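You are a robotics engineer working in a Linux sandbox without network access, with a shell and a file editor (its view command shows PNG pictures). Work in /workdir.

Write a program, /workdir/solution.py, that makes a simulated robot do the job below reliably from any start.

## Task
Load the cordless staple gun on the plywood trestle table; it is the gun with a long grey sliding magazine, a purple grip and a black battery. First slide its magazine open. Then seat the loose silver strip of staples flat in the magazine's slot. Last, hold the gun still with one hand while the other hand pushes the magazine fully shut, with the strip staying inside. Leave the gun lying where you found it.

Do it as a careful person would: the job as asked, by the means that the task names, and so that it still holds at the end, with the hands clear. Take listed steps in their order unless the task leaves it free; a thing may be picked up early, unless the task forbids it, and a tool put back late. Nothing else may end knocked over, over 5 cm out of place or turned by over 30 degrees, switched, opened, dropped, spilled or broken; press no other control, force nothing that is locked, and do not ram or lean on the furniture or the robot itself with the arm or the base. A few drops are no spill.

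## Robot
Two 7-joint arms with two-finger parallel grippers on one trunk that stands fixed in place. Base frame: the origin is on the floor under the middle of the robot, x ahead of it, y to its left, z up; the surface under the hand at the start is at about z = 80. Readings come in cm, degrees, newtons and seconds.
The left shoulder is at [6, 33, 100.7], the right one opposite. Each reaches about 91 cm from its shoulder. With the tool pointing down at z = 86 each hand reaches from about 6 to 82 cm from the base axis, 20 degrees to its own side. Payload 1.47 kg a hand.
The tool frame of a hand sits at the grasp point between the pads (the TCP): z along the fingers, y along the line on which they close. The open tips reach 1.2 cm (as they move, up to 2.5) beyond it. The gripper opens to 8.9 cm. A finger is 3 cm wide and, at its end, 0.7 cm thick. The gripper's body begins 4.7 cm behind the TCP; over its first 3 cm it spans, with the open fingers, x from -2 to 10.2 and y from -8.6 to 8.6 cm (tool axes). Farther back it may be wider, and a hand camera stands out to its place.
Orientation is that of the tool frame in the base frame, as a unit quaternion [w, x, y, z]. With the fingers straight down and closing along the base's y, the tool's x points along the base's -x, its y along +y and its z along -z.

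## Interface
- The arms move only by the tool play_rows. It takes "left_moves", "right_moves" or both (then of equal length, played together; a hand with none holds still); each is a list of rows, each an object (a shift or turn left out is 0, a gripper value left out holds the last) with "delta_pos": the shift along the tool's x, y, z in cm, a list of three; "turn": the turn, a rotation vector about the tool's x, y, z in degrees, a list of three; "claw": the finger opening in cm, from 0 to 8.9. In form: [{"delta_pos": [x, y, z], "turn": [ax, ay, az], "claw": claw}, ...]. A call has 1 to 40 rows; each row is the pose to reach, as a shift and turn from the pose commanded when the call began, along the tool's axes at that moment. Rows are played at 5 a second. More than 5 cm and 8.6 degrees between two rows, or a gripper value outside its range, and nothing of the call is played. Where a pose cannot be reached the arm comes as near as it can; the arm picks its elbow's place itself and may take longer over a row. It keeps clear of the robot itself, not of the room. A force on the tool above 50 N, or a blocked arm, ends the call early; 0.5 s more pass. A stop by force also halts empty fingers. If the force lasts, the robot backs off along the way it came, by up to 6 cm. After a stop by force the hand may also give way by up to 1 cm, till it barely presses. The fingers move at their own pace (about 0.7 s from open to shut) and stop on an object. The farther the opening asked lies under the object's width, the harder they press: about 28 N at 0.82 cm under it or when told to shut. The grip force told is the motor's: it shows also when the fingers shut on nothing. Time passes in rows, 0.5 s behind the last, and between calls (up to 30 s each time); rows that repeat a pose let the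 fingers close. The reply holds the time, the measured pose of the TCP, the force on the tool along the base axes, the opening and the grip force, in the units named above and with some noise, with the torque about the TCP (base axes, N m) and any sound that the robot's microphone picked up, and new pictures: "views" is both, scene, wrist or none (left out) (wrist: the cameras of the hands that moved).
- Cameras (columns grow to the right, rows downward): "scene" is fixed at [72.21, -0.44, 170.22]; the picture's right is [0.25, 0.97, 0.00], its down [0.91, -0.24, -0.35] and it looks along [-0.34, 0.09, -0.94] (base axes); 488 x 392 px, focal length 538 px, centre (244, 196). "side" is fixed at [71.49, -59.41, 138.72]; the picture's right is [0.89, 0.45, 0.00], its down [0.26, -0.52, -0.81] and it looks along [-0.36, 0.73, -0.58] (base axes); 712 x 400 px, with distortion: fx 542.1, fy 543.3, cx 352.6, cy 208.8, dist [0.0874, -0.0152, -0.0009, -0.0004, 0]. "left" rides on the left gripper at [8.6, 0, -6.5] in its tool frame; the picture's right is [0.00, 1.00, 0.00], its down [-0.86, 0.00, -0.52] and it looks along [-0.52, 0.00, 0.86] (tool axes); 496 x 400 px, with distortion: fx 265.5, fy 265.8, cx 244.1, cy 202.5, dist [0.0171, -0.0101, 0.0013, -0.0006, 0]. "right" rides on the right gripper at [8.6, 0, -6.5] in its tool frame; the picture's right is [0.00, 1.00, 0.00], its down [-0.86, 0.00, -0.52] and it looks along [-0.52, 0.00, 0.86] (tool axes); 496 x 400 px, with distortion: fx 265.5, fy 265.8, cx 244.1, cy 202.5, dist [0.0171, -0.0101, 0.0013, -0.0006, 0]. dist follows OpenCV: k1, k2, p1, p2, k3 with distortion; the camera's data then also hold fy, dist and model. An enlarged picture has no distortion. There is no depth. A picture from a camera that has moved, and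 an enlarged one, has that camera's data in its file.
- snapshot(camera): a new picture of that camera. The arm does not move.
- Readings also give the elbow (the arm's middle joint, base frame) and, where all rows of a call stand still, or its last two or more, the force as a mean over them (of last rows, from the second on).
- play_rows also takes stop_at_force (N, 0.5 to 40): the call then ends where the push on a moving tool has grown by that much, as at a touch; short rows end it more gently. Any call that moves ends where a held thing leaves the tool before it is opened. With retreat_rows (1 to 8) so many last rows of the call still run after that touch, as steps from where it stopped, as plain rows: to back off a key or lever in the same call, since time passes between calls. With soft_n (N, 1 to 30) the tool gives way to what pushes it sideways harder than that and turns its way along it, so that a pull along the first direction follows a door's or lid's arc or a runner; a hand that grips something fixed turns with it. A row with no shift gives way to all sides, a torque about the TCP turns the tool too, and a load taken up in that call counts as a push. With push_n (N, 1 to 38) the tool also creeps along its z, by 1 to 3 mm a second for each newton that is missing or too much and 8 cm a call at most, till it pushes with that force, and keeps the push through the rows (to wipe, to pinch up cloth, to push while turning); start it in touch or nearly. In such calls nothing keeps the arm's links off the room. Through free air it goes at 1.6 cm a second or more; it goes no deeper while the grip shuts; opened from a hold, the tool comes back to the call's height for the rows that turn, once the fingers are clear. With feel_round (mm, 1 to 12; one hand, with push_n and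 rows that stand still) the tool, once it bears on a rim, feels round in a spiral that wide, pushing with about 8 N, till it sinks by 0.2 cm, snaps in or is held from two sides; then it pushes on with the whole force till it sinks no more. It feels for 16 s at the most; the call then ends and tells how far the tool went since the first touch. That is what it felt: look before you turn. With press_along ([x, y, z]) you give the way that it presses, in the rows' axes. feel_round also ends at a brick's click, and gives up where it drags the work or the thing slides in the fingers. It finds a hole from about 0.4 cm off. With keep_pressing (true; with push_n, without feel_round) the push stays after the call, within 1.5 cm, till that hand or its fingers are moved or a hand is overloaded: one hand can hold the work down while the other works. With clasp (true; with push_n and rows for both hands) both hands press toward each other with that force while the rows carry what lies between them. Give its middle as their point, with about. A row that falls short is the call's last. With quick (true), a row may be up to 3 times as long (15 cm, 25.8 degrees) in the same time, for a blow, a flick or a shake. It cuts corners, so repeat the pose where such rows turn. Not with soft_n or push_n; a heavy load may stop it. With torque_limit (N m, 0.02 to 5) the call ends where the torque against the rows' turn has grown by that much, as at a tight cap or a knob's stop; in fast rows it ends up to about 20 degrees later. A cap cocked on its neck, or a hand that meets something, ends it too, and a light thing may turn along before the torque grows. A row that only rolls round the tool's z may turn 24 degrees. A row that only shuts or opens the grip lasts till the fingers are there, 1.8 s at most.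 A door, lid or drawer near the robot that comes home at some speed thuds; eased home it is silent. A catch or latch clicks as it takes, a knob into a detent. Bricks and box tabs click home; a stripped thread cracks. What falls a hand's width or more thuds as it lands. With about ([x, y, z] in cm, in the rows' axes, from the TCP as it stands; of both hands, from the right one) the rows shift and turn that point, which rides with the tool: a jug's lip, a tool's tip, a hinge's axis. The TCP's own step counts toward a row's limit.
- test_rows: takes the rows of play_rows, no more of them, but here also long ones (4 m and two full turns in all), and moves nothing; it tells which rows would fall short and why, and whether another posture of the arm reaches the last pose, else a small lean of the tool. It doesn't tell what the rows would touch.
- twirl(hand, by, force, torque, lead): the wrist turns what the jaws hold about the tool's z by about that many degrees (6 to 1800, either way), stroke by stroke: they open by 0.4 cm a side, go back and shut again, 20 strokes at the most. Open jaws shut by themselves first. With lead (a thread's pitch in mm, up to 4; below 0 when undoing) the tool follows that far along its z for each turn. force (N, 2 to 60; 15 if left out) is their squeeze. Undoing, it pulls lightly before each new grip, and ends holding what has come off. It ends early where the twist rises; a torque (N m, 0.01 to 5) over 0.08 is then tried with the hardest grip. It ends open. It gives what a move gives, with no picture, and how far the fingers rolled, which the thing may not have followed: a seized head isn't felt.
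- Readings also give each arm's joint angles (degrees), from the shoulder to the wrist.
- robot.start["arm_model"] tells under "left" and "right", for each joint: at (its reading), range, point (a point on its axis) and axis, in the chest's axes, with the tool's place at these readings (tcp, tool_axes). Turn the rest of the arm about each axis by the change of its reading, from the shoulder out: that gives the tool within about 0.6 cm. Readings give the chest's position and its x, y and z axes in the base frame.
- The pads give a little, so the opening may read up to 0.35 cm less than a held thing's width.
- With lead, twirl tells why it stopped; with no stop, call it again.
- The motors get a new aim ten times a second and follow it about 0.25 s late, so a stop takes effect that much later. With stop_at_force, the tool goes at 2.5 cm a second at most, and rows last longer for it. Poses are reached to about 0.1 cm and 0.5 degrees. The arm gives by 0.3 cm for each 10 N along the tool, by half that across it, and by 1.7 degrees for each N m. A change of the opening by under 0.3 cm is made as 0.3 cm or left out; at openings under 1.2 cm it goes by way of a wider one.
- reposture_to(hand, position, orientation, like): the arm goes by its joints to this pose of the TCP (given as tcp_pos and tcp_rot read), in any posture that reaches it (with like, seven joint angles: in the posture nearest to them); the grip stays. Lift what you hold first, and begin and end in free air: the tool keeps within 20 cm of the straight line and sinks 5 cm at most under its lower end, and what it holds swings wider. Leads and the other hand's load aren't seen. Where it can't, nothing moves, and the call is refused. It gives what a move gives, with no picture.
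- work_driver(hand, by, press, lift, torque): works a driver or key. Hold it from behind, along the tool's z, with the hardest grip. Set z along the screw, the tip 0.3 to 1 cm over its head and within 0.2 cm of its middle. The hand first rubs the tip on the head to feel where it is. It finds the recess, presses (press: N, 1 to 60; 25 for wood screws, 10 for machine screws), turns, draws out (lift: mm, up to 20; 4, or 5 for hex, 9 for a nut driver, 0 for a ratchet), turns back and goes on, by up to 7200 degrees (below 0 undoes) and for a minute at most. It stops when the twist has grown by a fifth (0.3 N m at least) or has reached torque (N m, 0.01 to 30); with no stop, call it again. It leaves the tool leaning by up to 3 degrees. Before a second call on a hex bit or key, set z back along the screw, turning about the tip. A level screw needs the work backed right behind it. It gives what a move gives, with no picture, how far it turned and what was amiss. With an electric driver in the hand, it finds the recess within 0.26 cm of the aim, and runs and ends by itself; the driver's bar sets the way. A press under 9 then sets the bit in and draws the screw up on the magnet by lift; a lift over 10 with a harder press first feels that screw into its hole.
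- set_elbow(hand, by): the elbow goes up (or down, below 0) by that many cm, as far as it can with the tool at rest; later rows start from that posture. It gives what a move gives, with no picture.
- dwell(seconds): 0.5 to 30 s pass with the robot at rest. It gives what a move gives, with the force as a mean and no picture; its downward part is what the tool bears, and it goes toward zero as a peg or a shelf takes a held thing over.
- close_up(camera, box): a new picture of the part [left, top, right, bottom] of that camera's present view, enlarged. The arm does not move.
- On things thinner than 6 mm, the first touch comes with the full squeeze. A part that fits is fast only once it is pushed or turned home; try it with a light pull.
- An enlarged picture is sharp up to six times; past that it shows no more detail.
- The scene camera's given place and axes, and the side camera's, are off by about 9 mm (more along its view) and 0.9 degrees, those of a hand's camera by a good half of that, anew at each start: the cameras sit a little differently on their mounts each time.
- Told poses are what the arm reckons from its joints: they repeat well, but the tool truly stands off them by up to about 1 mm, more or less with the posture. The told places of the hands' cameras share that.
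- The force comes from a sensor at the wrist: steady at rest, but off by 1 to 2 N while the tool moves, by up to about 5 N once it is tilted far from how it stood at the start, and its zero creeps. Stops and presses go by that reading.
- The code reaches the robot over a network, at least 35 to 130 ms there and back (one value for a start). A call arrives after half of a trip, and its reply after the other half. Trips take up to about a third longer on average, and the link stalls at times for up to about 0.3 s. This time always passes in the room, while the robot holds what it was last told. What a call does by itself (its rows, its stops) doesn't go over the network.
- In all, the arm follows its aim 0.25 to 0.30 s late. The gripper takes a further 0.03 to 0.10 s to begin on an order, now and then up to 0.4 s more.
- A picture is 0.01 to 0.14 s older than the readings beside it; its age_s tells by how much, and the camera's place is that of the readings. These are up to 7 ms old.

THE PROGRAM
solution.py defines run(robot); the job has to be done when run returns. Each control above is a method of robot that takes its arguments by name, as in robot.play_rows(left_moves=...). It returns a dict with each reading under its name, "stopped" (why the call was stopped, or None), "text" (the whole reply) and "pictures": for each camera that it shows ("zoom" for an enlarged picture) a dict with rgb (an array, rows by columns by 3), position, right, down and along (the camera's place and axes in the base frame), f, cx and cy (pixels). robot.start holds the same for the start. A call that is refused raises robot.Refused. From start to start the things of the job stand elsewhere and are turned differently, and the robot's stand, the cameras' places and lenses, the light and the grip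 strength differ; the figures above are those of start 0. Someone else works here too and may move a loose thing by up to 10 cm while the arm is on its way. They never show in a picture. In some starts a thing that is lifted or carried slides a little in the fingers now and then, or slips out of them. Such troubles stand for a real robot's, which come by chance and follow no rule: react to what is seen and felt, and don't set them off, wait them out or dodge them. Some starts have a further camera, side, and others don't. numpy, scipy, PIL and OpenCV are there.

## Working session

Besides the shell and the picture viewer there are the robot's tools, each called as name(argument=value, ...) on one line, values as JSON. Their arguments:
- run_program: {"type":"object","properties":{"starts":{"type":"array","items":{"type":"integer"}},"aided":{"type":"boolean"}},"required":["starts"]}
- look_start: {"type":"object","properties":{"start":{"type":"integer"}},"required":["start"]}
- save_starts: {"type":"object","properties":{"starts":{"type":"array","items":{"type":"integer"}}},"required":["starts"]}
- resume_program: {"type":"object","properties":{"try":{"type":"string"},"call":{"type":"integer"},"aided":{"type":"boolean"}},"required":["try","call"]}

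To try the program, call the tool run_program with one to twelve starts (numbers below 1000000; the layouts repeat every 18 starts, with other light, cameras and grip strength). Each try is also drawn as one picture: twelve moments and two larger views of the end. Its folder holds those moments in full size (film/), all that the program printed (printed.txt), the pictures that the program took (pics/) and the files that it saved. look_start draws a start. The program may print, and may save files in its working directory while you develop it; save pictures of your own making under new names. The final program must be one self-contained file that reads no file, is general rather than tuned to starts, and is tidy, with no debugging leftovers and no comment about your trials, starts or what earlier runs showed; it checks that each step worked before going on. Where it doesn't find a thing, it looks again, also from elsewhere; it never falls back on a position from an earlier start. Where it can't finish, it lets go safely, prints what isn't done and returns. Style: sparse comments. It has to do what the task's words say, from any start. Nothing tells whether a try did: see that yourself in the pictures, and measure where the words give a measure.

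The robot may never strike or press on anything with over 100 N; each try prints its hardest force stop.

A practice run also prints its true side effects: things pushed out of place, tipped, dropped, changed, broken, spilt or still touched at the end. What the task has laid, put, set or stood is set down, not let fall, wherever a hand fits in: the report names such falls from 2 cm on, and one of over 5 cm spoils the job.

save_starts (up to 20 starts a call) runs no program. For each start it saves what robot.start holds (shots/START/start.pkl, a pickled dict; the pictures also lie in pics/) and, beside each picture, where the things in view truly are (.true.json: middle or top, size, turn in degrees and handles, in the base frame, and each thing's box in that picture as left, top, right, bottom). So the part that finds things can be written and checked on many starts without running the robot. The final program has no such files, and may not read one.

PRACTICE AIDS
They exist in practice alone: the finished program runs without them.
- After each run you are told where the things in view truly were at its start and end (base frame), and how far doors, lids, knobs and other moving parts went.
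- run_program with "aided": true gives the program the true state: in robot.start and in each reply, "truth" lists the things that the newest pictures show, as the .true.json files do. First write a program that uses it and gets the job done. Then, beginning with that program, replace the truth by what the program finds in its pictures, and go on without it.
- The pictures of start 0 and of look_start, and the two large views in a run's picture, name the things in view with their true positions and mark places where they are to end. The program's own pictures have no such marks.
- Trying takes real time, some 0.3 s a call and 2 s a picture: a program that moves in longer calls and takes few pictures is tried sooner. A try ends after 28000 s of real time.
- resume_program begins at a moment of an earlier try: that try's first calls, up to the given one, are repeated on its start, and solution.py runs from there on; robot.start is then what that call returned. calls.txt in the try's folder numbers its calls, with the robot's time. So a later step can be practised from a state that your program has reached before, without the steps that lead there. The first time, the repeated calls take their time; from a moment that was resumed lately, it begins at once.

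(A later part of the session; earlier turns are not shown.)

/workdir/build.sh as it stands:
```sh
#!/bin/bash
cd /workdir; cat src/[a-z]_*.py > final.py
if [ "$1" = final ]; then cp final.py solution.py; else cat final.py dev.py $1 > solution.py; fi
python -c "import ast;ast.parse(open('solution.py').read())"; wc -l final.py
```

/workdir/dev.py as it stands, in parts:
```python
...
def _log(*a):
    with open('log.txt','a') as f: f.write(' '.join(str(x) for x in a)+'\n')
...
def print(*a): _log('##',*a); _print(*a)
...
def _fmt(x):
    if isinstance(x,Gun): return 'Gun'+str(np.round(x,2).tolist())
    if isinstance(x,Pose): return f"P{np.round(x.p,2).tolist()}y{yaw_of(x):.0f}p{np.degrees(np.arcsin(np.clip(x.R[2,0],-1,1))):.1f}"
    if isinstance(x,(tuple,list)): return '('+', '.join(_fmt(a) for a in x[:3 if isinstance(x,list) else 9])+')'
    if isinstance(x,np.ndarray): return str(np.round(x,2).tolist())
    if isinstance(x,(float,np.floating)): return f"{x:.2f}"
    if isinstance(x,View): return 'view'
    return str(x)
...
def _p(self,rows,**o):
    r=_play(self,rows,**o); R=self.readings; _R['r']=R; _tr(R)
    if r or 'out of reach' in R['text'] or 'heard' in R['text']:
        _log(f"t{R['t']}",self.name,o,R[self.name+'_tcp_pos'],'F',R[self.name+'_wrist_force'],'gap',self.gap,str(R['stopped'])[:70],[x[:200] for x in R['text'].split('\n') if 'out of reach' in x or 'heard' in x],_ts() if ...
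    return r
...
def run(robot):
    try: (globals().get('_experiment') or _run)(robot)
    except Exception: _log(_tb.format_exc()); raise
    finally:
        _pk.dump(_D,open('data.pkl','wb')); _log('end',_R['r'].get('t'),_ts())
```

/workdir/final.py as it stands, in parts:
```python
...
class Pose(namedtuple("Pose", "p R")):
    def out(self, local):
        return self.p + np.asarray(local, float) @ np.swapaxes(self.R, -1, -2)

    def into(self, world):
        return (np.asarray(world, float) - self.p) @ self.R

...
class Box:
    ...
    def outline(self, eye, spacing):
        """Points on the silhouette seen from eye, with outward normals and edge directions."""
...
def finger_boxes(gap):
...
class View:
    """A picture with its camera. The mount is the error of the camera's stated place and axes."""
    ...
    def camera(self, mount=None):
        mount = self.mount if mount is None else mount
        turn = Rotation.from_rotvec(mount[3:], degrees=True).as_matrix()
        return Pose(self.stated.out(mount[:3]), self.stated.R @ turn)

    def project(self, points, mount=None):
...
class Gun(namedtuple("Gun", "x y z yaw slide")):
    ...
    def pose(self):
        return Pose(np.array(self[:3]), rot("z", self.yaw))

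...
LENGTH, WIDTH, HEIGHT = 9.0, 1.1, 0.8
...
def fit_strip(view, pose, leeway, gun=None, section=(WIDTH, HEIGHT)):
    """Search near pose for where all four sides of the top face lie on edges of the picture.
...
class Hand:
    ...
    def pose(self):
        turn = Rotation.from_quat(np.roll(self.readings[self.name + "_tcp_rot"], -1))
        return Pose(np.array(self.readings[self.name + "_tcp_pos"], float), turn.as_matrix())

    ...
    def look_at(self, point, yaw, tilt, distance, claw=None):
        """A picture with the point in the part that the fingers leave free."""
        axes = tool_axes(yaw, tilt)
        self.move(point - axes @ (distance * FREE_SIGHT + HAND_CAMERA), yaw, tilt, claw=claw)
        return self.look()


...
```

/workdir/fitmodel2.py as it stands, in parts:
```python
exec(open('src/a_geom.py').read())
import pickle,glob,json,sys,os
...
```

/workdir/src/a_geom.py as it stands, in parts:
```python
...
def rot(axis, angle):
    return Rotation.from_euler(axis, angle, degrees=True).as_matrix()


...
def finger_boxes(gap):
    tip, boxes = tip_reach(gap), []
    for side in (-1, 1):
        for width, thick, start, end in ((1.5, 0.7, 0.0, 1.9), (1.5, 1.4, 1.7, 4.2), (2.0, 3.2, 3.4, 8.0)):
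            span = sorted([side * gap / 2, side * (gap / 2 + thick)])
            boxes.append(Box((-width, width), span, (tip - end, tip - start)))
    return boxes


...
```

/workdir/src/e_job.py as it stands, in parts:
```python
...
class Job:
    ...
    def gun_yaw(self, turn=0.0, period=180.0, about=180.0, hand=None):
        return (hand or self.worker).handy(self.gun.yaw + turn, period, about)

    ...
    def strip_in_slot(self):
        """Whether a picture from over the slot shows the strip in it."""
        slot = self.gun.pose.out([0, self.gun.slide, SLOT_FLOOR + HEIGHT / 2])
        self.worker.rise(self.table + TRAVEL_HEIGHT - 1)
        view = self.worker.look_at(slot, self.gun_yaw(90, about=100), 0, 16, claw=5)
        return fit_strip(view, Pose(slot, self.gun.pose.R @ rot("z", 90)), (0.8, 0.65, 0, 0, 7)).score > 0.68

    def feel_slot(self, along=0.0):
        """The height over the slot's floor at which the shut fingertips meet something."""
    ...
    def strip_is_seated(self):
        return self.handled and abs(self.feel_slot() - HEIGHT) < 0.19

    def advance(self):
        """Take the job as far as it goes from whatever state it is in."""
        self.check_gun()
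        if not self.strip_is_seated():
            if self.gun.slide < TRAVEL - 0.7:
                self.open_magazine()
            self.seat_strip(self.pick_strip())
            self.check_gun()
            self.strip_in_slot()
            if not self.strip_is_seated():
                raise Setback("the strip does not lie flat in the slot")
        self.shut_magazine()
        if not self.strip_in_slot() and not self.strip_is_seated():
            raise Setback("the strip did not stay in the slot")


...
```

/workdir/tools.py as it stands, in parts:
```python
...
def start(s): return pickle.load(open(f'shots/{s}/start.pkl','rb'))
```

run_program(starts=[2,3,4,5,9,11], aided=true)

```text
start 2: the program ran to its end; ended at 183 s after 109 calls; force stops 0; side effects: none; picture: runs/012_start2/film.png
truly, at the start (base frame, cm): staple gun magazine middle [52.9, -10.7, 83.3], slid to 0.0 (shut 0.0, open 11.0); staple strip middle [56.9, 12.7, 80.4], turned 45.0 degrees; staple gun magazine top [52.9, -12.5, 82.5], turned 90.0 degrees; staple gun middle [47.2, -14.6, 82.6], turned -180.0 degrees; staple gun trigger middle [44.0, -17.0, 82.2], slid to -0.0 (shut 0.0, open 0.7); staple gun battery release catch middle [41.1, -0.6, 85.2], turned to -0.0 degrees (shut 0.0, open 10.0); stapler safety nose middle [56.3, -23.2, 82.6], slid to -0.0 (shut 0.0, open 0.8); staple gun battery middle [41.1, -1.6, 82.6], turned -180.0 degrees; seam roller wheel middle [40.0, 28.0, 81.9], turned to 0.0 degrees (shut 0.0, open 360.0); blue underlay piece middle [67.0, -14.0, 81.9], turned 90.0 degrees; plywood subfloor panel middle [67.0, -14.0, 80.9], turned 90.0 degrees; seam roller middle [37.9, 41.3, 81.5], turned 90.0 degrees; blistered cork panel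 middle [55.0, 40.0, 80.7], turned 90.0 degrees
truly, at the end (base frame, cm): staple gun magazine middle [52.9, -10.9, 83.3], slid to 0.0 (shut 0.0, open 11.0); staple strip middle [51.8, 7.1, 80.4], turned 52.0 degrees; staple gun magazine top [52.9, -12.6, 82.5], turned 89.0 degrees; staple gun middle [47.1, -14.7, 82.6], turned 179.0 degrees; staple gun trigger middle [44.0, -17.0, 82.2], slid to -0.0 (shut 0.0, open 0.7); staple gun battery release catch middle [41.2, -0.6, 85.2], turned to -0.0 degrees (shut 0.0, open 10.0); staple gun battery middle [41.2, -1.6, 82.6], turned 179.0 degrees; stapler safety nose middle [56.2, -23.4, 82.6], slid to -0.0 (shut 0.0, open 0.8); blue underlay piece middle [67.0, -14.0, 81.9], turned 90.0 degrees; plywood subfloor panel middle [67.0, -14.0, 80.9], turned 90.0 degrees; damp pine board middle [83.0, -12.0, 80.9], turned 90.0 degrees; seam roller wheel middle [40.0, 28.0, 81.9], turned to 0.0 degrees (shut 0.0, open 360.0)
truly, parts that move: staple gun magazine slides from 0 (shut) to 110 (open) mm: 0 at the start, 0 to 110 on the way, 0 at the end; staple gun trigger slides from 0 (shut) to 7 (open) mm: -0 at the start, -0 to -0 on the way, -0 at the end; staple gun battery release catch turns from 0 (shut) to 10 (open) degrees: -0 at the start, -0 to -0 on the way, -0 at the end; stapler safety nose slides from 0 (shut) to 8 (open) mm: -0 at the start, -0 to -0 on the way, -0 at the end; seam roller wheel turns from 0 (shut) to 360 (open) degrees: 0 at the start, 0 to 0 on the way, 0 at the end
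Setback: the strip is no longer where it was
Setback: the strip slipped out of the fingers
Setback: the left hand did not get to [ 52.9 -12.6  90.2]
Setback: the left hand did not get to [ 52.9 -12.6  90.2]
Setback: the left hand did not get to [ 52.9 -12.6  90.2]
Setback: the left hand did not get to [ 52.9 -12.6  90.2]
Setback: the left hand did not get to [ 52.8 -12.6  90.2]
Setback: the left hand did not get to [ 52.8 -12.6  90.2]
Setback: the left hand did not get to [ 52.9 -12.6  90.2]
Setback: the left hand did not get to [ 52.9 -12.6  90.2]
The gun is not loaded and shut: the left hand did not get to [ 52.9 -12.6  90.2].

start 3: the program ran to its end; ended at 165 s after 90 calls; force stops 0; side effects: none; picture: runs/012_start3/film.png
truly, at the start (base frame, cm): staple gun magazine middle [52.9, -5.7, 83.3], slid to 0.0 (shut 0.0, open 11.0); staple strip middle [33.7, 8.1, 80.4], turned 105.0 degrees; staple gun magazine top [52.9, -7.5, 82.5], turned 90.0 degrees; staple gun middle [47.2, -9.6, 82.6], turned -180.0 degrees; staple gun battery release catch middle [41.1, 4.4, 85.2], turned to -0.0 degrees (shut 0.0, open 10.0); seam roller wheel middle [40.0, 33.0, 81.9], turned to 0.0 degrees (shut 0.0, open 360.0); staple gun battery middle [41.1, 3.4, 82.6], turned -180.0 degrees; staple gun trigger middle [44.0, -12.0, 82.2], slid to -0.0 (shut 0.0, open 0.7); blistered cork panel middle [55.0, 45.0, 80.7], turned 90.0 degrees; stapler safety nose middle [56.3, -18.2, 82.6], slid to -0.0 (shut 0.0, open 0.8); seam roller middle [37.9, 46.3, 81.5], turned 90.0 degrees; blue underlay piece middle [67.0, -9.0, 81.9], turned 90.0 degrees; bare baseboard piece middle [72.9, 40.0, 80.6], turned 90.0 degrees; plywood subfloor panel middle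 [67.0, -9.0, 80.9], turned 90.0 degrees
truly, at the end (base frame, cm): staple gun magazine middle [52.8, -5.7, 83.3], slid to 0.0 (shut 0.0, open 11.0); staple strip middle [52.8, -7.4, 83.1], turned 91.0 degrees; staple gun magazine top [52.8, -7.4, 82.5], turned 91.0 degrees; staple gun middle [47.1, -9.6, 82.6], turned -179.0 degrees; staple gun battery release catch middle [40.8, 4.4, 85.2], turned to -0.0 degrees (shut 0.0, open 10.0); staple gun trigger middle [43.9, -12.0, 82.2], slid to -0.0 (shut 0.0, open 0.7); staple gun battery middle [40.9, 3.4, 82.6], turned -179.0 degrees; stapler safety nose middle [56.3, -18.1, 82.6], slid to -0.0 (shut 0.0, open 0.8); blue underlay piece middle [67.0, -9.0, 81.9], turned 90.0 degrees; plywood subfloor panel middle [67.0, -9.0, 80.9], turned 90.0 degrees; damp pine board middle [83.0, -7.0, 80.9], turned 90.0 degrees; seam roller wheel middle [40.0, 33.0, 81.9], turned to 0.0 degrees (shut 0.0, open 360.0)
truly, parts that move: staple gun magazine slides from 0 (shut) to 110 (open) mm: 0 at the start, 0 to 110 on the way, 0 at the end; staple gun battery release catch turns from 0 (shut) to 10 (open) degrees: -0 at the start, -0 to -0 on the way, -0 at the end; seam roller wheel turns from 0 (shut) to 360 (open) degrees: 0 at the start, 0 to 0 on the way, 0 at the end; staple gun trigger slides from 0 (shut) to 7 (open) mm: -0 at the start, -0 to -0 on the way, -0 at the end; stapler safety nose slides from 0 (shut) to 8 (open) mm: -0 at the start, -0 to -0 on the way, -0 at the end
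Setback: the strip is no longer where it was
The gun is loaded and shut.

start 4: the program ran to its end; ended at 139 s after 77 calls; force stops 0; side effects: none; picture: runs/012_start4/film.png
truly, at the start (base frame, cm): staple gun magazine middle [47.9, -5.7, 83.3], slid to 0.0 (shut 0.0, open 11.0); staple strip middle [52.5, 18.8, 80.4], turned -78.0 degrees; staple gun magazine top [47.9, -7.5, 82.5], turned 90.0 degrees; staple gun middle [42.2, -9.6, 82.6], turned -180.0 degrees; staple gun battery release catch middle [36.1, 4.4, 85.2], turned to -0.0 degrees (shut 0.0, open 10.0); staple gun trigger middle [39.0, -12.0, 82.2], slid to -0.0 (shut 0.0, open 0.7); staple gun battery middle [36.1, 3.4, 82.6], turned -180.0 degrees; stapler safety nose middle [51.3, -18.2, 82.6], slid to -0.0 (shut 0.0, open 0.8); seam roller wheel middle [35.0, 33.0, 81.9], turned to 0.0 degrees (shut 0.0, open 360.0); blue underlay piece middle [62.0, -9.0, 81.9], turned 90.0 degrees; plywood subfloor panel middle [62.0, -9.0, 80.9], turned 90.0 degrees
truly, at the end (base frame, cm): staple gun magazine middle [47.8, -5.7, 83.3], slid to 0.0 (shut 0.0, open 11.0); staple strip middle [52.0, 12.5, 80.4], turned -89.0 degrees; staple gun magazine top [47.8, -7.5, 82.5], turned 91.0 degrees; staple gun middle [42.1, -9.7, 82.6], turned -179.0 degrees; staple gun trigger middle [39.0, -12.1, 82.2], slid to -0.0 (shut 0.0, open 0.7); stapler safety nose middle [51.3, -18.2, 82.6], slid to -0.0 (shut 0.0, open 0.8); staple gun battery release catch middle [35.8, 4.2, 85.2], turned to -0.0 degrees (shut 0.0, open 10.0); blue underlay piece middle [62.0, -9.0, 81.9], turned 90.0 degrees; staple gun battery middle [35.8, 3.2, 82.6], turned -179.0 degrees; plywood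 subfloor panel middle [62.0, -9.0, 80.9], turned 90.0 degrees; damp pine board middle [78.0, -7.0, 80.9], turned 90.0 degrees
truly, parts that move: staple gun magazine slides from 0 (shut) to 110 (open) mm: 0 at the start, 0 to 110 on the way, 0 at the end; staple gun battery release catch turns from 0 (shut) to 10 (open) degrees: -0 at the start, -0 to -0 on the way, -0 at the end; staple gun trigger slides from 0 (shut) to 7 (open) mm: -0 at the start, -0 to -0 on the way, -0 at the end; stapler safety nose slides from 0 (shut) to 8 (open) mm: -0 at the start, -0 to -0 on the way, -0 at the end; seam roller wheel turns from 0 (shut) to 360 (open) degrees: 0 at the start, 0 to 0 on the way, 0 at the end
Setback: the strip slipped out of the fingers
The gun is loaded and shut.

start 5: the program ran to its end; ended at 141 s after 79 calls; force stops 0; side effects: none; picture: runs/012_start5/film.png
truly, at the start (base frame, cm): staple gun magazine middle [57.9, -10.7, 83.3], slid to 0.0 (shut 0.0, open 11.0); staple strip middle [51.8, 12.2, 80.4], turned 79.0 degrees; staple gun magazine top [57.9, -12.5, 82.5], turned 90.0 degrees; staple gun middle [52.1, -14.7, 82.6], turned 180.0 degrees; seam roller wheel middle [45.0, 28.0, 81.9], turned to 0.0 degrees (shut 0.0, open 360.0); staple gun battery release catch middle [46.1, -0.6, 85.2], turned to -0.0 degrees (shut 0.0, open 10.0); staple gun battery middle [46.1, -1.6, 82.6], turned 180.0 degrees; staple gun trigger middle [49.0, -17.0, 82.2], slid to -0.0 (shut 0.0, open 0.7); seam roller middle [42.9, 41.3, 81.5], turned 90.0 degrees; blistered cork panel middle [60.0, 40.0, 80.7], turned 90.0 degrees; stapler safety nose middle [61.2, -23.3, 82.6], slid to -0.0 (shut 0.0, open 0.8)
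truly, at the end (base frame, cm): staple gun magazine middle [57.7, -11.0, 83.3], slid to 0.0 (shut 0.0, open 11.0); staple strip middle [57.7, -12.8, 83.1], turned 91.0 degrees; staple gun magazine top [57.7, -12.7, 82.5], turned 91.0 degrees; staple gun middle [52.0, -14.9, 82.6], turned -179.0 degrees; staple gun battery release catch middle [45.8, -0.9, 85.2], turned to -0.0 degrees (shut 0.0, open 10.0); staple gun trigger middle [48.9, -17.3, 82.2], slid to -0.0 (shut 0.0, open 0.7); staple gun battery middle [45.8, -1.9, 82.6], turned -179.0 degrees; stapler safety nose middle [61.2, -23.4, 82.6], slid to -0.0 (shut 0.0, open 0.8); blue underlay piece middle [72.0, -14.0, 81.9], turned 90.0 degrees; plywood subfloor panel middle [72.0, -14.0, 80.9], turned 90.0 degrees; damp pine board middle [88.0, -12.0, 80.9], turned 90.0 degrees; seam roller wheel middle [45.0, 28.0, 81.9], turned to 0.0 degrees (shut 0.0, open 360.0)
truly, parts that move: staple gun magazine slides from 0 (shut) to 110 (open) mm: 0 at the start, 0 to 110 on the way, 0 at the end; seam roller wheel turns from 0 (shut) to 360 (open) degrees: 0 at the start, 0 to 0 on the way, 0 at the end; staple gun battery release catch turns from 0 (shut) to 10 (open) degrees: -0 at the start, -0 to -0 on the way, -0 at the end; staple gun trigger slides from 0 (shut) to 7 (open) mm: -0 at the start, -0 to -0 on the way, -0 at the end; stapler safety nose slides from 0 (shut) to 8 (open) mm: -0 at the start, -0 to -0 on the way, -0 at the end
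The gun is loaded and shut.

start 9: the program ran to its end; ended at 138 s after 79 calls; force stops 0; side effects: none; picture: runs/012_start9/film.png
truly, at the start (base frame, cm): staple gun magazine middle [57.9, -5.7, 83.3], slid to 0.0 (shut 0.0, open 11.0); staple strip middle [61.3, 15.1, 80.4], turned 125.0 degrees; staple gun magazine top [57.9, -7.5, 82.5], turned 90.0 degrees; staple gun middle [52.1, -9.7, 82.6], turned 180.0 degrees; staple gun trigger middle [49.0, -12.0, 82.2], slid to -0.0 (shut 0.0, open 0.7); staple gun battery release catch middle [46.1, 4.4, 85.2], turned to -0.0 degrees (shut 0.0, open 10.0); seam roller wheel middle [45.0, 33.0, 81.9], turned to 0.0 degrees (shut 0.0, open 360.0); staple gun battery middle [46.1, 3.4, 82.6], turned 180.0 degrees; stapler safety nose middle [61.2, -18.3, 82.6], slid to -0.0 (shut 0.0, open 0.8); seam roller middle [42.9, 46.3, 81.5], turned 90.0 degrees
truly, at the end (base frame, cm): staple gun magazine middle [57.7, -5.9, 83.3], slid to 0.0 (shut 0.0, open 11.0); staple strip middle [57.8, -7.8, 83.1], turned 90.0 degrees; staple gun magazine top [57.8, -7.6, 82.5], turned 91.0 degrees; staple gun middle [52.0, -9.9, 82.6], turned -179.0 degrees; staple gun battery release catch middle [45.8, 4.1, 85.2], turned to -0.0 degrees (shut 0.0, open 10.0); staple gun trigger middle [48.9, -12.3, 82.2], slid to -0.0 (shut 0.0, open 0.7); staple gun battery middle [45.8, 3.1, 82.6], turned -179.0 degrees; stapler safety nose middle [61.3, -18.3, 82.6], slid to -0.0 (shut 0.0, open 0.8); blue underlay piece middle [72.0, -9.0, 81.9], turned 90.0 degrees; plywood subfloor panel middle [72.0, -9.0, 80.9], turned 90.0 degrees; damp pine board middle [88.0, -7.0, 80.9], turned 90.0 degrees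; seam roller wheel middle [45.0, 33.0, 81.9], turned to 0.0 degrees (shut 0.0, open 360.0)
truly, parts that move: staple gun magazine slides from 0 (shut) to 110 (open) mm: 0 at the start, 0 to 110 on the way, 0 at the end; staple gun trigger slides from 0 (shut) to 7 (open) mm: -0 at the start, -0 to -0 on the way, -0 at the end; staple gun battery release catch turns from 0 (shut) to 10 (open) degrees: -0 at the start, -0 to -0 on the way, -0 at the end; seam roller wheel turns from 0 (shut) to 360 (open) degrees: 0 at the start, 0 to 0 on the way, 0 at the end; stapler safety nose slides from 0 (shut) to 8 (open) mm: -0 at the start, -0 to -0 on the way, -0 at the end
The gun is loaded and shut.

start 11: the program ran to its end; ended at 141 s after 79 calls; force stops 0; side effects: none; picture: runs/012_start11/film.png
truly, at the start (base frame, cm): staple gun magazine middle [57.9, -5.7, 83.3], slid to 0.0 (shut 0.0, open 11.0); staple strip middle [64.4, 23.6, 80.4], turned -95.0 degrees; staple gun magazine top [57.9, -7.5, 82.5], turned 90.0 degrees; staple gun middle [52.2, -9.6, 82.6], turned -180.0 degrees; staple gun trigger middle [49.0, -12.0, 82.2], slid to -0.0 (shut 0.0, open 0.7); stapler safety nose middle [61.3, -18.2, 82.6], slid to -0.0 (shut 0.0, open 0.8); seam roller wheel middle [45.0, 33.0, 81.9], turned to 0.0 degrees (shut 0.0, open 360.0); staple gun battery release catch middle [46.1, 4.4, 85.2], turned to -0.0 degrees (shut 0.0, open 10.0); staple gun battery middle [46.1, 3.4, 82.6], turned -180.0 degrees; seam roller middle [42.9, 46.3, 81.5], turned 90.0 degrees; blue underlay piece middle [72.0, -9.0, 81.9], turned 90.0 degrees; plywood subfloor panel middle [72.0, -9.0, 80.9], turned 90.0 degrees; blistered cork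 panel middle [60.0, 45.0, 80.7], turned 90.0 degrees
truly, at the end (base frame, cm): staple gun magazine middle [57.9, -5.7, 83.3], slid to 0.0 (shut 0.0, open 11.0); staple strip middle [57.8, -7.6, 83.1], turned -90.0 degrees; staple gun magazine top [57.9, -7.4, 82.5], turned 90.0 degrees; staple gun middle [52.1, -9.6, 82.6], turned -180.0 degrees; staple gun battery release catch middle [46.1, 4.5, 85.2], turned to -0.0 degrees (shut 0.0, open 10.0); staple gun trigger middle [49.0, -12.0, 82.2], slid to -0.0 (shut 0.0, open 0.7); staple gun battery middle [46.1, 3.5, 82.6], turned -180.0 degrees; stapler safety nose middle [61.3, -18.2, 82.6], slid to -0.0 (shut 0.0, open 0.8); blue underlay piece middle [72.0, -9.0, 81.9], turned 90.0 degrees; plywood subfloor panel middle [72.0, -9.0, 80.9], turned 90.0 degrees; damp pine board middle [88.0, -7.0, 80.9], turned 90.0 degrees; seam roller wheel middle [45.0, 33.0, 81.9], turned to 0.0 degrees (shut 0.0, open 360.0)
truly, parts that move: staple gun magazine slides from 0 (shut) to 110 (open) mm: 0 at the start, 0 to 110 on the way, 0 at the end; staple gun trigger slides from 0 (shut) to 7 (open) mm: -0 at the start, -0 to -0 on the way, -0 at the end; stapler safety nose slides from 0 (shut) to 8 (open) mm: -0 at the start, -0 to -0 on the way, -0 at the end; seam roller wheel turns from 0 (shut) to 360 (open) degrees: 0 at the start, 0 to 0 on the way, 0 at the end; staple gun battery release catch turns from 0 (shut) to 10 (open) degrees: -0 at the start, -0 to -0 on the way, -0 at the end
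The gun is loaded and shut.
```

```bash
cd /workdir; for s in 2 4; do echo == $s; grep -v -e gun_still -e hold_gun runs/012_start$s/log.txt | sed -n '5,32p' | cut -c1-250 | sed 's/stopped in row.*as muc//'; done; grep -h -m1 fit_gun runs/012_*/log.txt;  grep -h feel_slot runs/012_*/log.txt | cut -c1-70
```

```text
== 2
t51.2 fit_gun (Gun[52.8, -12.32, 79.89, -0.01, 11.09], [0.27, 0.09, -0.22, 0.32, -0.27, 0.36], 0.94) 
t51.2 open_magazine None T strip ([56.9, 12.7, 80.4], 45.0, 0) slot [52.8, -1.4, 82.5] 11.0
t53.4 spot_strips ((P[56.78, 12.78, 80.29]y45p0.0, 0.78), (P[50.93, -7.16, 80.44]y80p0.0, 0.15), (P[36.58, 33.16, 80.29]y52p0.0, 0.11)) 
t60.1 spot_strips ((P[56.78, 12.87, 80.29]y45p0.0, 0.88), (P[60.79, 16.46, 80.29]y36p0.0, 0.38), (P[51.15, 26.6, 80.44]y5p0.0, 0.07)) 
t60.1 hover_over (P[56.78, 12.87, 80.29]y45p0.0, 45.23, 2.60, 3.00) T strip ([56.9, 12.7, 80.4], 45.0, 0) slot [52.8, -1.4, 82.5] 11.0
## Setback: the strip is no longer where it was
t70.8 fit_gun (Gun[52.81, -12.33, 79.89, -0.01, 11.09], [0.27, 0.09, -0.22, 0.32, -0.27, 0.36], 0.95) 
t72.9 spot_strips ((P[51.49, 6.63, 80.29]y45p0.0, 0.85), (P[60.59, -6.21, 80.29]y90p0.0, 0.00), (P[50.08, -0.29, 80.29]y88p0.0, 0.00)) 
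t79.5 spot_strips ((P[51.5, 6.74, 80.29]y45p0.0, 0.89), (P[54.17, 9.28, 80.29]y36p0.0, 0.21), (P[52.16, 6.31, 80.29]y59p0.0, 0.13)) 
t79.5 hover_over (P[51.5, 6.74, 80.29]y45p0.0, 44.85, 3.40, 3.00) T strip ([51.6, 6.6, 80.4], 45.0, 0) slot [52.8, -1.4, 82.5] 11.0
t83.4 confirm_strip P[51.5, 6.77, 80.29]y45p0.0 T strip ([51.6, 6.6, 80.4], 45.0, 0) slot [52.8, -1.4, 82.5] 11.0
t87.0 left {'stop_at_force': 3} [53.87, 9.06, 82.46] F [-0.6, 0.0, 0.2] gap 2.95 h [] 
t88.0 confirm_strip P[51.49, 6.78, 80.29]y45p0.0 T strip ([51.6, 6.6, 80.4], 45.0, 0) slot [52.8, -1.4, 82.5] 11.0
t89.8 pick_strip P[3.44, 0.0, 2.15]y180p0.0 T strip ([51.5, 6.7, 80.4], 45.0, 0) slot [52.8, -1.4, 82.5] 11.0
t92.0 left {} [53.91, 11.19, 84.94] F [-0.4, 0.1, 0.5] gap 0.0 stopped in row 5 (left hand): the held thing left the tool; the comman [] T strip ([51.8, 7.1, 80.4], 52.0, 0) slot [52.8, -1.4, 82.5] 11.0
## Setback: the strip slipped out of the fingers
t98.5 fit_gun (Gun[52.81, -12.36, 79.89, -0.07, 11.13], [0.27, 0.09, -0.22, 0.32, -0.27, 0.36], 0.95) 
t107.9 left {'stop_at_force': 2} [52.83, -1.31, 85.92] F [-0.4, 0.1, 1.0] gap 0.0  [] 
t109.1 feel_slot 0.73 T strip ([51.8, 7.1, 80.4], 52.0, 0) slot [52.8, -1.4, 82.5] 10.99
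t120.3 fit_gun (Gun[52.78, -12.37, 79.89, 0.14, 10.98], [0.27, 0.09, -0.22, 0.32, -0.27, 0.36], 0.85) 
t133.6 left {'stop_at_force': 15} [53.07, -7.1, 87.1] F [0.5, 11.9, 1.5] gap 1.73 None ['heard: click'] 
t143.1 fit_gun (Gun[52.86, -12.59, 79.89, -0.67, 0.02], [0.27, 0.09, -0.22, 0.32, -0.27, 0.36], 0.92) 
t143.1 shut_magazine None T strip ([51.8, 7.1, 80.4], 52.0, 0) slot [52.9, -12.6, 82.5] 0.0
t146.4 left {} [51.71, -8.59, 92.84] F [-1.0, -0.4, 0.1] gap 5.0 None ['left hand out of reach, approached as far as the arm can: row 13 (row 13: joint 1 at its end (1 is at the shoulder); short by 0.6 cm and 5.0 degrees)'] 
t146.4 strip_in_slot False T strip ([51.8, 7.1, 80.4], 52.0, 0) slot [52.9, -12.6, 82.5] 0.0
t147.9 left {} [51.71, -8.58, 92.87] F [-0.6, -0.4, 0.2] gap 0.0 None ['left hand out of reach, approached as far as the arm can: row 1 (row 1: joint 1 at its end (1 is at the shoulder); short by 2.5 cm and 6.0 degrees)'] 
## Setback: the left hand did not get to [ 52.9 -12.6  90.2]
t151.1 fit_gun (Gun[52.87, -12.63, 79.89, -0.71, 0.03], [0.27, 0.09, -0.22, 0.32, -0.27, 0.36], 0.95) 
== 4
t52.9 fit_gun (Gun[47.72, -7.26, 79.91, 0.92, 10.93], [-0.67, -0.02, -0.35, -0.08, -0.1, 0.16], 0.95) 
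t52.9 open_magazine None T strip ([52.5, 18.8, 80.4], -78.0, 0) slot [47.6, 3.7, 82.5] 11.0
t55.1 spot_strips ((P[52.4, 18.73, 80.31]y102p0.0, 0.75), (P[32.18, 38.05, 80.31]y50p0.0, 0.03), (P[33.64, 37.51, 80.31]y12p0.0, 0.01)) 
t59.8 spot_strips ((P[52.44, 18.73, 80.31]y101p0.0, 0.75), (P[52.72, 16.53, 80.31]y97p0.0, 0.25), (P[53.16, 18.14, 80.31]y89p0.0, 0.20)) 
t59.8 hover_over (P[52.44, 18.73, 80.31]y101p0.0, 100.93, 2.60, 3.00) T strip ([52.5, 18.8, 80.4], -78.0, 0) slot [47.6, 3.7, 82.5] 11.0
t63.5 confirm_strip P[52.41, 18.83, 80.31]y101p0.0 T strip ([52.5, 18.8, 80.4], -78.0, 0) slot [47.6, 3.7, 82.5] 11.0
t67.2 left {'stop_at_force': 3} [51.91, 21.38, 82.46] F [-0.3, -0.1, 0.5] gap 3.0 h [] 
t68.3 confirm_strip P[52.39, 18.81, 80.31]y101p0.0 T strip ([52.5, 18.8, 80.4], -78.0, 0) slot [47.6, 3.7, 82.5] 11.0
t70.0 pick_strip P[2.61, 0.0, 2.15]y180p0.0 T strip ([52.4, 18.8, 80.4], -80.0, 0) slot [47.6, 3.7, 82.5] 11.0
t74.1 left {} [51.78, 13.14, 85.52] F [-0.2, 0.1, 0.4] gap 0.0 stopped in row 12 (left hand): the held thing left the tool; the comma [] T strip ([52.0, 12.5, 80.4], -89.0, 0) slot [47.6, 3.7, 82.5] 11.0
## Setback: the strip slipped out of the fingers
t78.9 fit_gun (Gun[47.79, -7.4, 79.91, 0.82, 11.07], [-0.67, -0.02, -0.35, -0.08, -0.1, 0.16], 0.94) 
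t88.8 left {'stop_at_force': 2} [47.69, 3.74, 85.9] F [-0.2, 0.2, 0.4] gap 0.0  [] 
t90.2 feel_slot 0.71 T strip ([52.0, 12.5, 80.4], -89.0, 0) slot [47.6, 3.7, 82.5] 11.0
t101.8 fit_gun (Gun[47.75, -7.37, 79.91, 0.81, 10.99], [-0.67, -0.02, -0.35, -0.08, -0.1, 0.16], 0.88) 
t115.5 left {'stop_at_force': 15} [47.94, -1.96, 87.11] F [0.7, 12.1, 1.9] gap 1.73 None ['heard: click'] 
t125.1 fit_gun (Gun[47.78, -7.48, 79.91, 1.05, -0.09], [-0.67, -0.02, -0.35, -0.08, -0.1, 0.16], 0.95) 
t125.1 shut_magazine None T strip ([52.0, 12.5, 80.4], -89.0, 0) slot [47.8, -7.5, 82.5] 0.0
t128.7 strip_in_slot False T strip ([52.0, 12.5, 80.4], -89.0, 0) slot [47.8, -7.5, 82.5] 0.0
t136.4 left {'stop_at_force': 2} [47.79, -7.6, 85.92] F [-0.2, 0.3, 0.6] gap 0.0  [] 
t137.7 feel_slot 0.73 T strip ([52.0, 12.5, 80.4], -89.0, 0) slot [47.8, -7.5, 82.5] 0.0
## The gun is loaded and shut.
end 139.2 T strip ([52.0, 12.5, 80.4], -89.0, 0) slot [47.8, -7.5, 82.5] 0.0
t20.0 fit_gun (Gun[57.86, -7.42, 79.91, 0.09, -0.03], [0.16, 0.52, 0.41, -0.58, -0.25, -0.05], 0.91) 
t19.6 fit_gun (Gun[52.85, -12.34, 79.89, 0.11, -0.03], [0.27, 0.09, -0.22, 0.32, -0.27, 0.36], 0.88) 
t20.2 fit_gun (Gun[52.97, -7.41, 79.86, 0.18, -0.02], [-0.3, -0.02, -0.77, -0.44, 0.68, -0.54], 0.93) 
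t20.2 fit_gun (Gun[47.88, -7.43, 79.91, 0.06, -0.07], [-0.67, -0.02, -0.35, -0.08, -0.1, 0.16], 0.92) 
t19.9 fit_gun (Gun[57.81, -12.57, 79.96, -0.07, -0.03], [0.01, 0.27, 0.14, -0.14, -0.9, 0.27], 0.87) 
t20.0 fit_gun (Gun[58.05, -7.52, 80.06, 0.09, -0.03], [0.18, 0.07, -0.36, -0.39, 0.07, -0.23], 0.91) 
t101.0 feel_slot 0.70 T strip ([57.8, 3.8, 83.1], -90.0, 0) slot [57.8
t109.1 feel_slot 0.73 T strip ([51.8, 7.1, 80.4], 52.0, 0) slot [52.8,
t123.8 feel_slot 0.71 T strip ([52.7, 3.9, 83.1], 91.0, 0) slot [52.7,
t90.2 feel_slot 0.71 T strip ([52.0, 12.5, 80.4], -89.0, 0) slot [47.6
t137.7 feel_slot 0.73 T strip ([52.0, 12.5, 80.4], -89.0, 0) slot [47.
t101.2 feel_slot 0.72 T strip ([57.6, -1.3, 83.1], 91.0, 0) slot [57.6
t98.4 feel_slot 0.73 T strip ([57.6, 3.6, 83.1], 90.0, 0) slot [57.6, 
```

```bash
cd /workdir; python - <<'E'
import pickle,numpy as np,json
S=pickle.load(open('shots/0/start.pkl','rb'))
for j in S['arm_model']['left']['joints'] if 'joints' in S['arm_model']['left'] else S['arm_model']['left']: print(j)
print([k for k in S.keys()])
E
head -c 900 runs/012_start2/calls.txt; ls runs/012_start2 runs/012_start2/film | head -30
cat > v_fing.py <<'E'
for f in('a_geom',): exec(open(f'src/{f}.py').read())
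import pickle
MO=pickle.load(open('mounts.pkl','rb')); ims=[]
for r,n in(('010_start3','held'),('010_start1','held'),('010_start1','around'),('010_start1','g180')):
    p={p['name']:p for p in pickle.load(open(f'runs/{r}/data.pkl','rb'))}[n]; T=Pose(*p['tool']); v=View(p,MO['runs/'+r],T,p['gap'])
    k=3; im=cv2.resize(np.uint8((v.rgb/255)**.6*255)[...,::-1],None,fx=k,fy=k,interpolation=cv2.INTER_CUBIC)
    for b in finger_boxes(p['gap']):
        pts,_,_=b.outline(T.into(v.camera().p),.1)
        for q in v.project(T.out(pts)): cv2.circle(im,(int(q[0]*k+1),int(q[1]*k+1)),1,(0,0,255),-1)
    ims.append(im[660:1200,0:800] if n=='g180' else im[660:1200,340:1140])
cv2.imwrite('pics/s.png',np.vstack([np.hstack(ims[:2]),np.hstack(ims[2:])]))
E
python v_fing.py
```

```text
at
range
point
axis
slides
tcp
tool_axes
['stopped', 'text', 't', 'left_tcp_pos', 'left_tcp_rot', 'left_wrist_force', 'left_wrist_torque', 'left_finger_gap', 'left_gripper_force', 'left_joint angles', 'left_elbow', 'right_tcp_pos', 'right_tcp_rot', 'right_wrist_force', 'right_wrist_torque', 'right_finger_gap', 'right_gripper_force', 'right_joint angles', 'right_elbow', 'chest position', 'chest axes', 'pictures', 'arm_model']
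1 4.5 s play_rows
2 6.9 s play_rows
3 8.8 s play_rows
4 8.9 s snapshot
5 10.5 s play_rows
6 10.6 s snapshot
7 14.0 s play_rows
8 14.1 s snapshot
9 17.5 s play_rows
10 17.6 s snapshot
11 19.6 s play_rows
12 19.7 s snapshot
13 22.1 s play_rows
14 24.3 s play_rows
15 25.5 s play_rows
16 25.5 s snapshot
17 28.4 s play_rows
18 29.9 s play_rows
19 30.0 s snapshot
20 31.2 s play_rows
21 32.8 s play_rows
22 34.2 s play_rows
23 39.2 s play_rows
24 41.7 s play_rows
25 43.1 s play_rows
26 44.3 s play_rows
27 45.9 s play_rows
28 47.2 s play_rows
29 49.4 s play_rows
30 51.2 s play_rows
31 51.3 s snapshot
32 53.4 s play_rows
33 53.4 s snapshot
34 59.1 s play_rows
35 60.1 s play_rows
36 60.2 s snapshot
37 62.0 s play_rows
38 64.0 s play_rows
39 64.1 s snapshot
40 65.4 s play_rows
41 69.8 s play_rows
42 70.8 s play_rows
43 70.9 s snapshot
44 72.9 s play_rows
45 73.0 s snapshot
46 78.6 s play_rows
47 79.runs/012_start2:
calls.txt
data.pkl
film
film.png
log.txt
pics
printed.txt
solution.py

runs/012_start2/film:
00_0s.png
01_14s.png
02_31s.png
03_44s.png
04_59s.png
05_71s.png
06_90s.png
07_104s.png
08_119s.png
09_136s.png
10_165s.png
11_183s.png
```

View /workdir/pics/s.png

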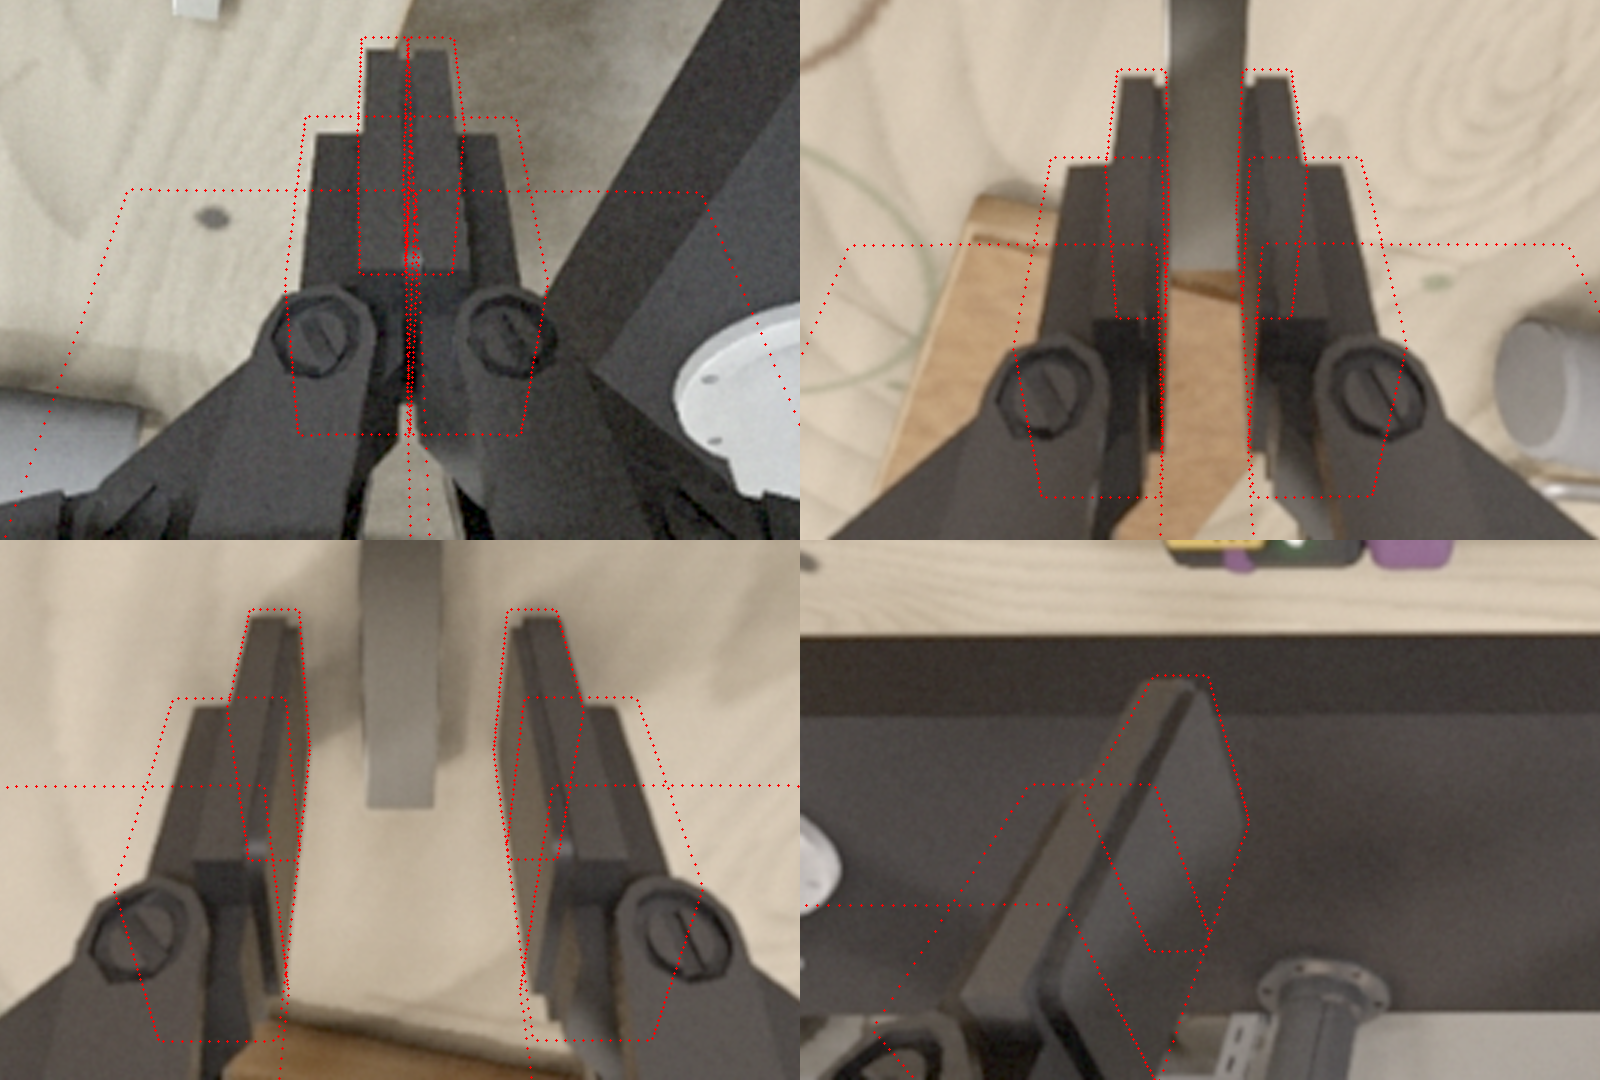

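```bash
cd /workdir; python - <<'E'
s=open('src/a_geom.py').read()
s=s.replace("((1.5, 0.7, 0.0, 1.9), (1.5, 1.4, 1.7, 4.2), (2.0, 3.2, 3.4, 8.0))","((1.5, 0.7, 0, 1.9), (1.5, 1.3, 1.7, 4.3), (1.7, 1.9, 4.1, 5.4), (2, 3.4, 5.2, 8))")
open('src/a_geom.py','w').write(s)
s=open('src/e_job.py').read()
s=s.replace('''        view = self.worker.look_at(slot, self.gun_yaw(90, about=100), 0, 16, claw=5)
        return fit_strip(view, Pose(slot, self.gun.pose.R @ rot("z", 90)), (0.8, 0.65, 0, 0, 7)).score > 0.68
''','''        view = self.worker.look_at(slot, self.gun_yaw(), 17, 17, claw=5)
        found = fit_strip(view, Pose(slot, self.gun.pose.R @ rot("z", 90)), (0.8, 0.65, 0, 0, 7))
        _log('in_slot', _fmt(found))
        return found.score > 0.68
''')
s=s.replace('''        return self.handled and abs(self.feel_slot() - HEIGHT) < 0.19
''','''        return self.handled and self.strip_in_slot() and (self.gun.slide < 1 or self.feel_slot() < HEIGHT + 0.12)
''')
s=s.replace('''            self.strip_in_slot()
''','').replace("if not self.strip_in_slot() and not self.strip_is_seated():","if not self.strip_in_slot():")
open('src/e_job.py','w').write(s)
s=open('dev.py').read()
s=s.replace('''    if r or 'out of reach' ''','''    rg=np.array(R['arm_model'][self.name]['range']); q=np.array(R[self.name+'_joint angles']); mg=np.minimum(q-rg[:,0],rg[:,1]-q)
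    import inspect
    _J.append((self.name,[f.function for f in inspect.stack()[1:7] if f.function not in('w','follow','move','reach','rise','carry','look_at','set_claw','<listcomp>')][0],q,mg,self.pose.p,self.yaw))
    if r or 'out of reach' ''').replace("_D=[];","_D=[]; _J=[];").replace("_log('end',","_pk.dump(_J,open('joints.pkl','wb')); _log('end',")
open('dev.py','w').write(s)
import pickle
print(pickle.load(open('shots/0/start.pkl','rb'))['arm_model']['left']['range'])
E
cat > lg.sh <<'E'
#!/bin/bash
# lg.sh runglob pattern
for d in runs/$1; do echo "== $d"; grep -E "$2" $d/log.txt | sed -E 's/stopped in row [0-9]+ \([a-z]+ hand\): the force on the tool changed by as muc?h?/F-stop/; s/ slot \[.*//; s/stop_at_force/f/' | cut -c1-${3:-200}; done
E
chmod +x lg.sh; ./build.sh
```

```text
[[-175.0, 175.0], [-116.0, 118.0], [-175.0, 175.0], [-3.0, 181.0], [-175.0, 175.0], [-95.0, 178.0], [-175.0, 175.0]]
897 final.py
```

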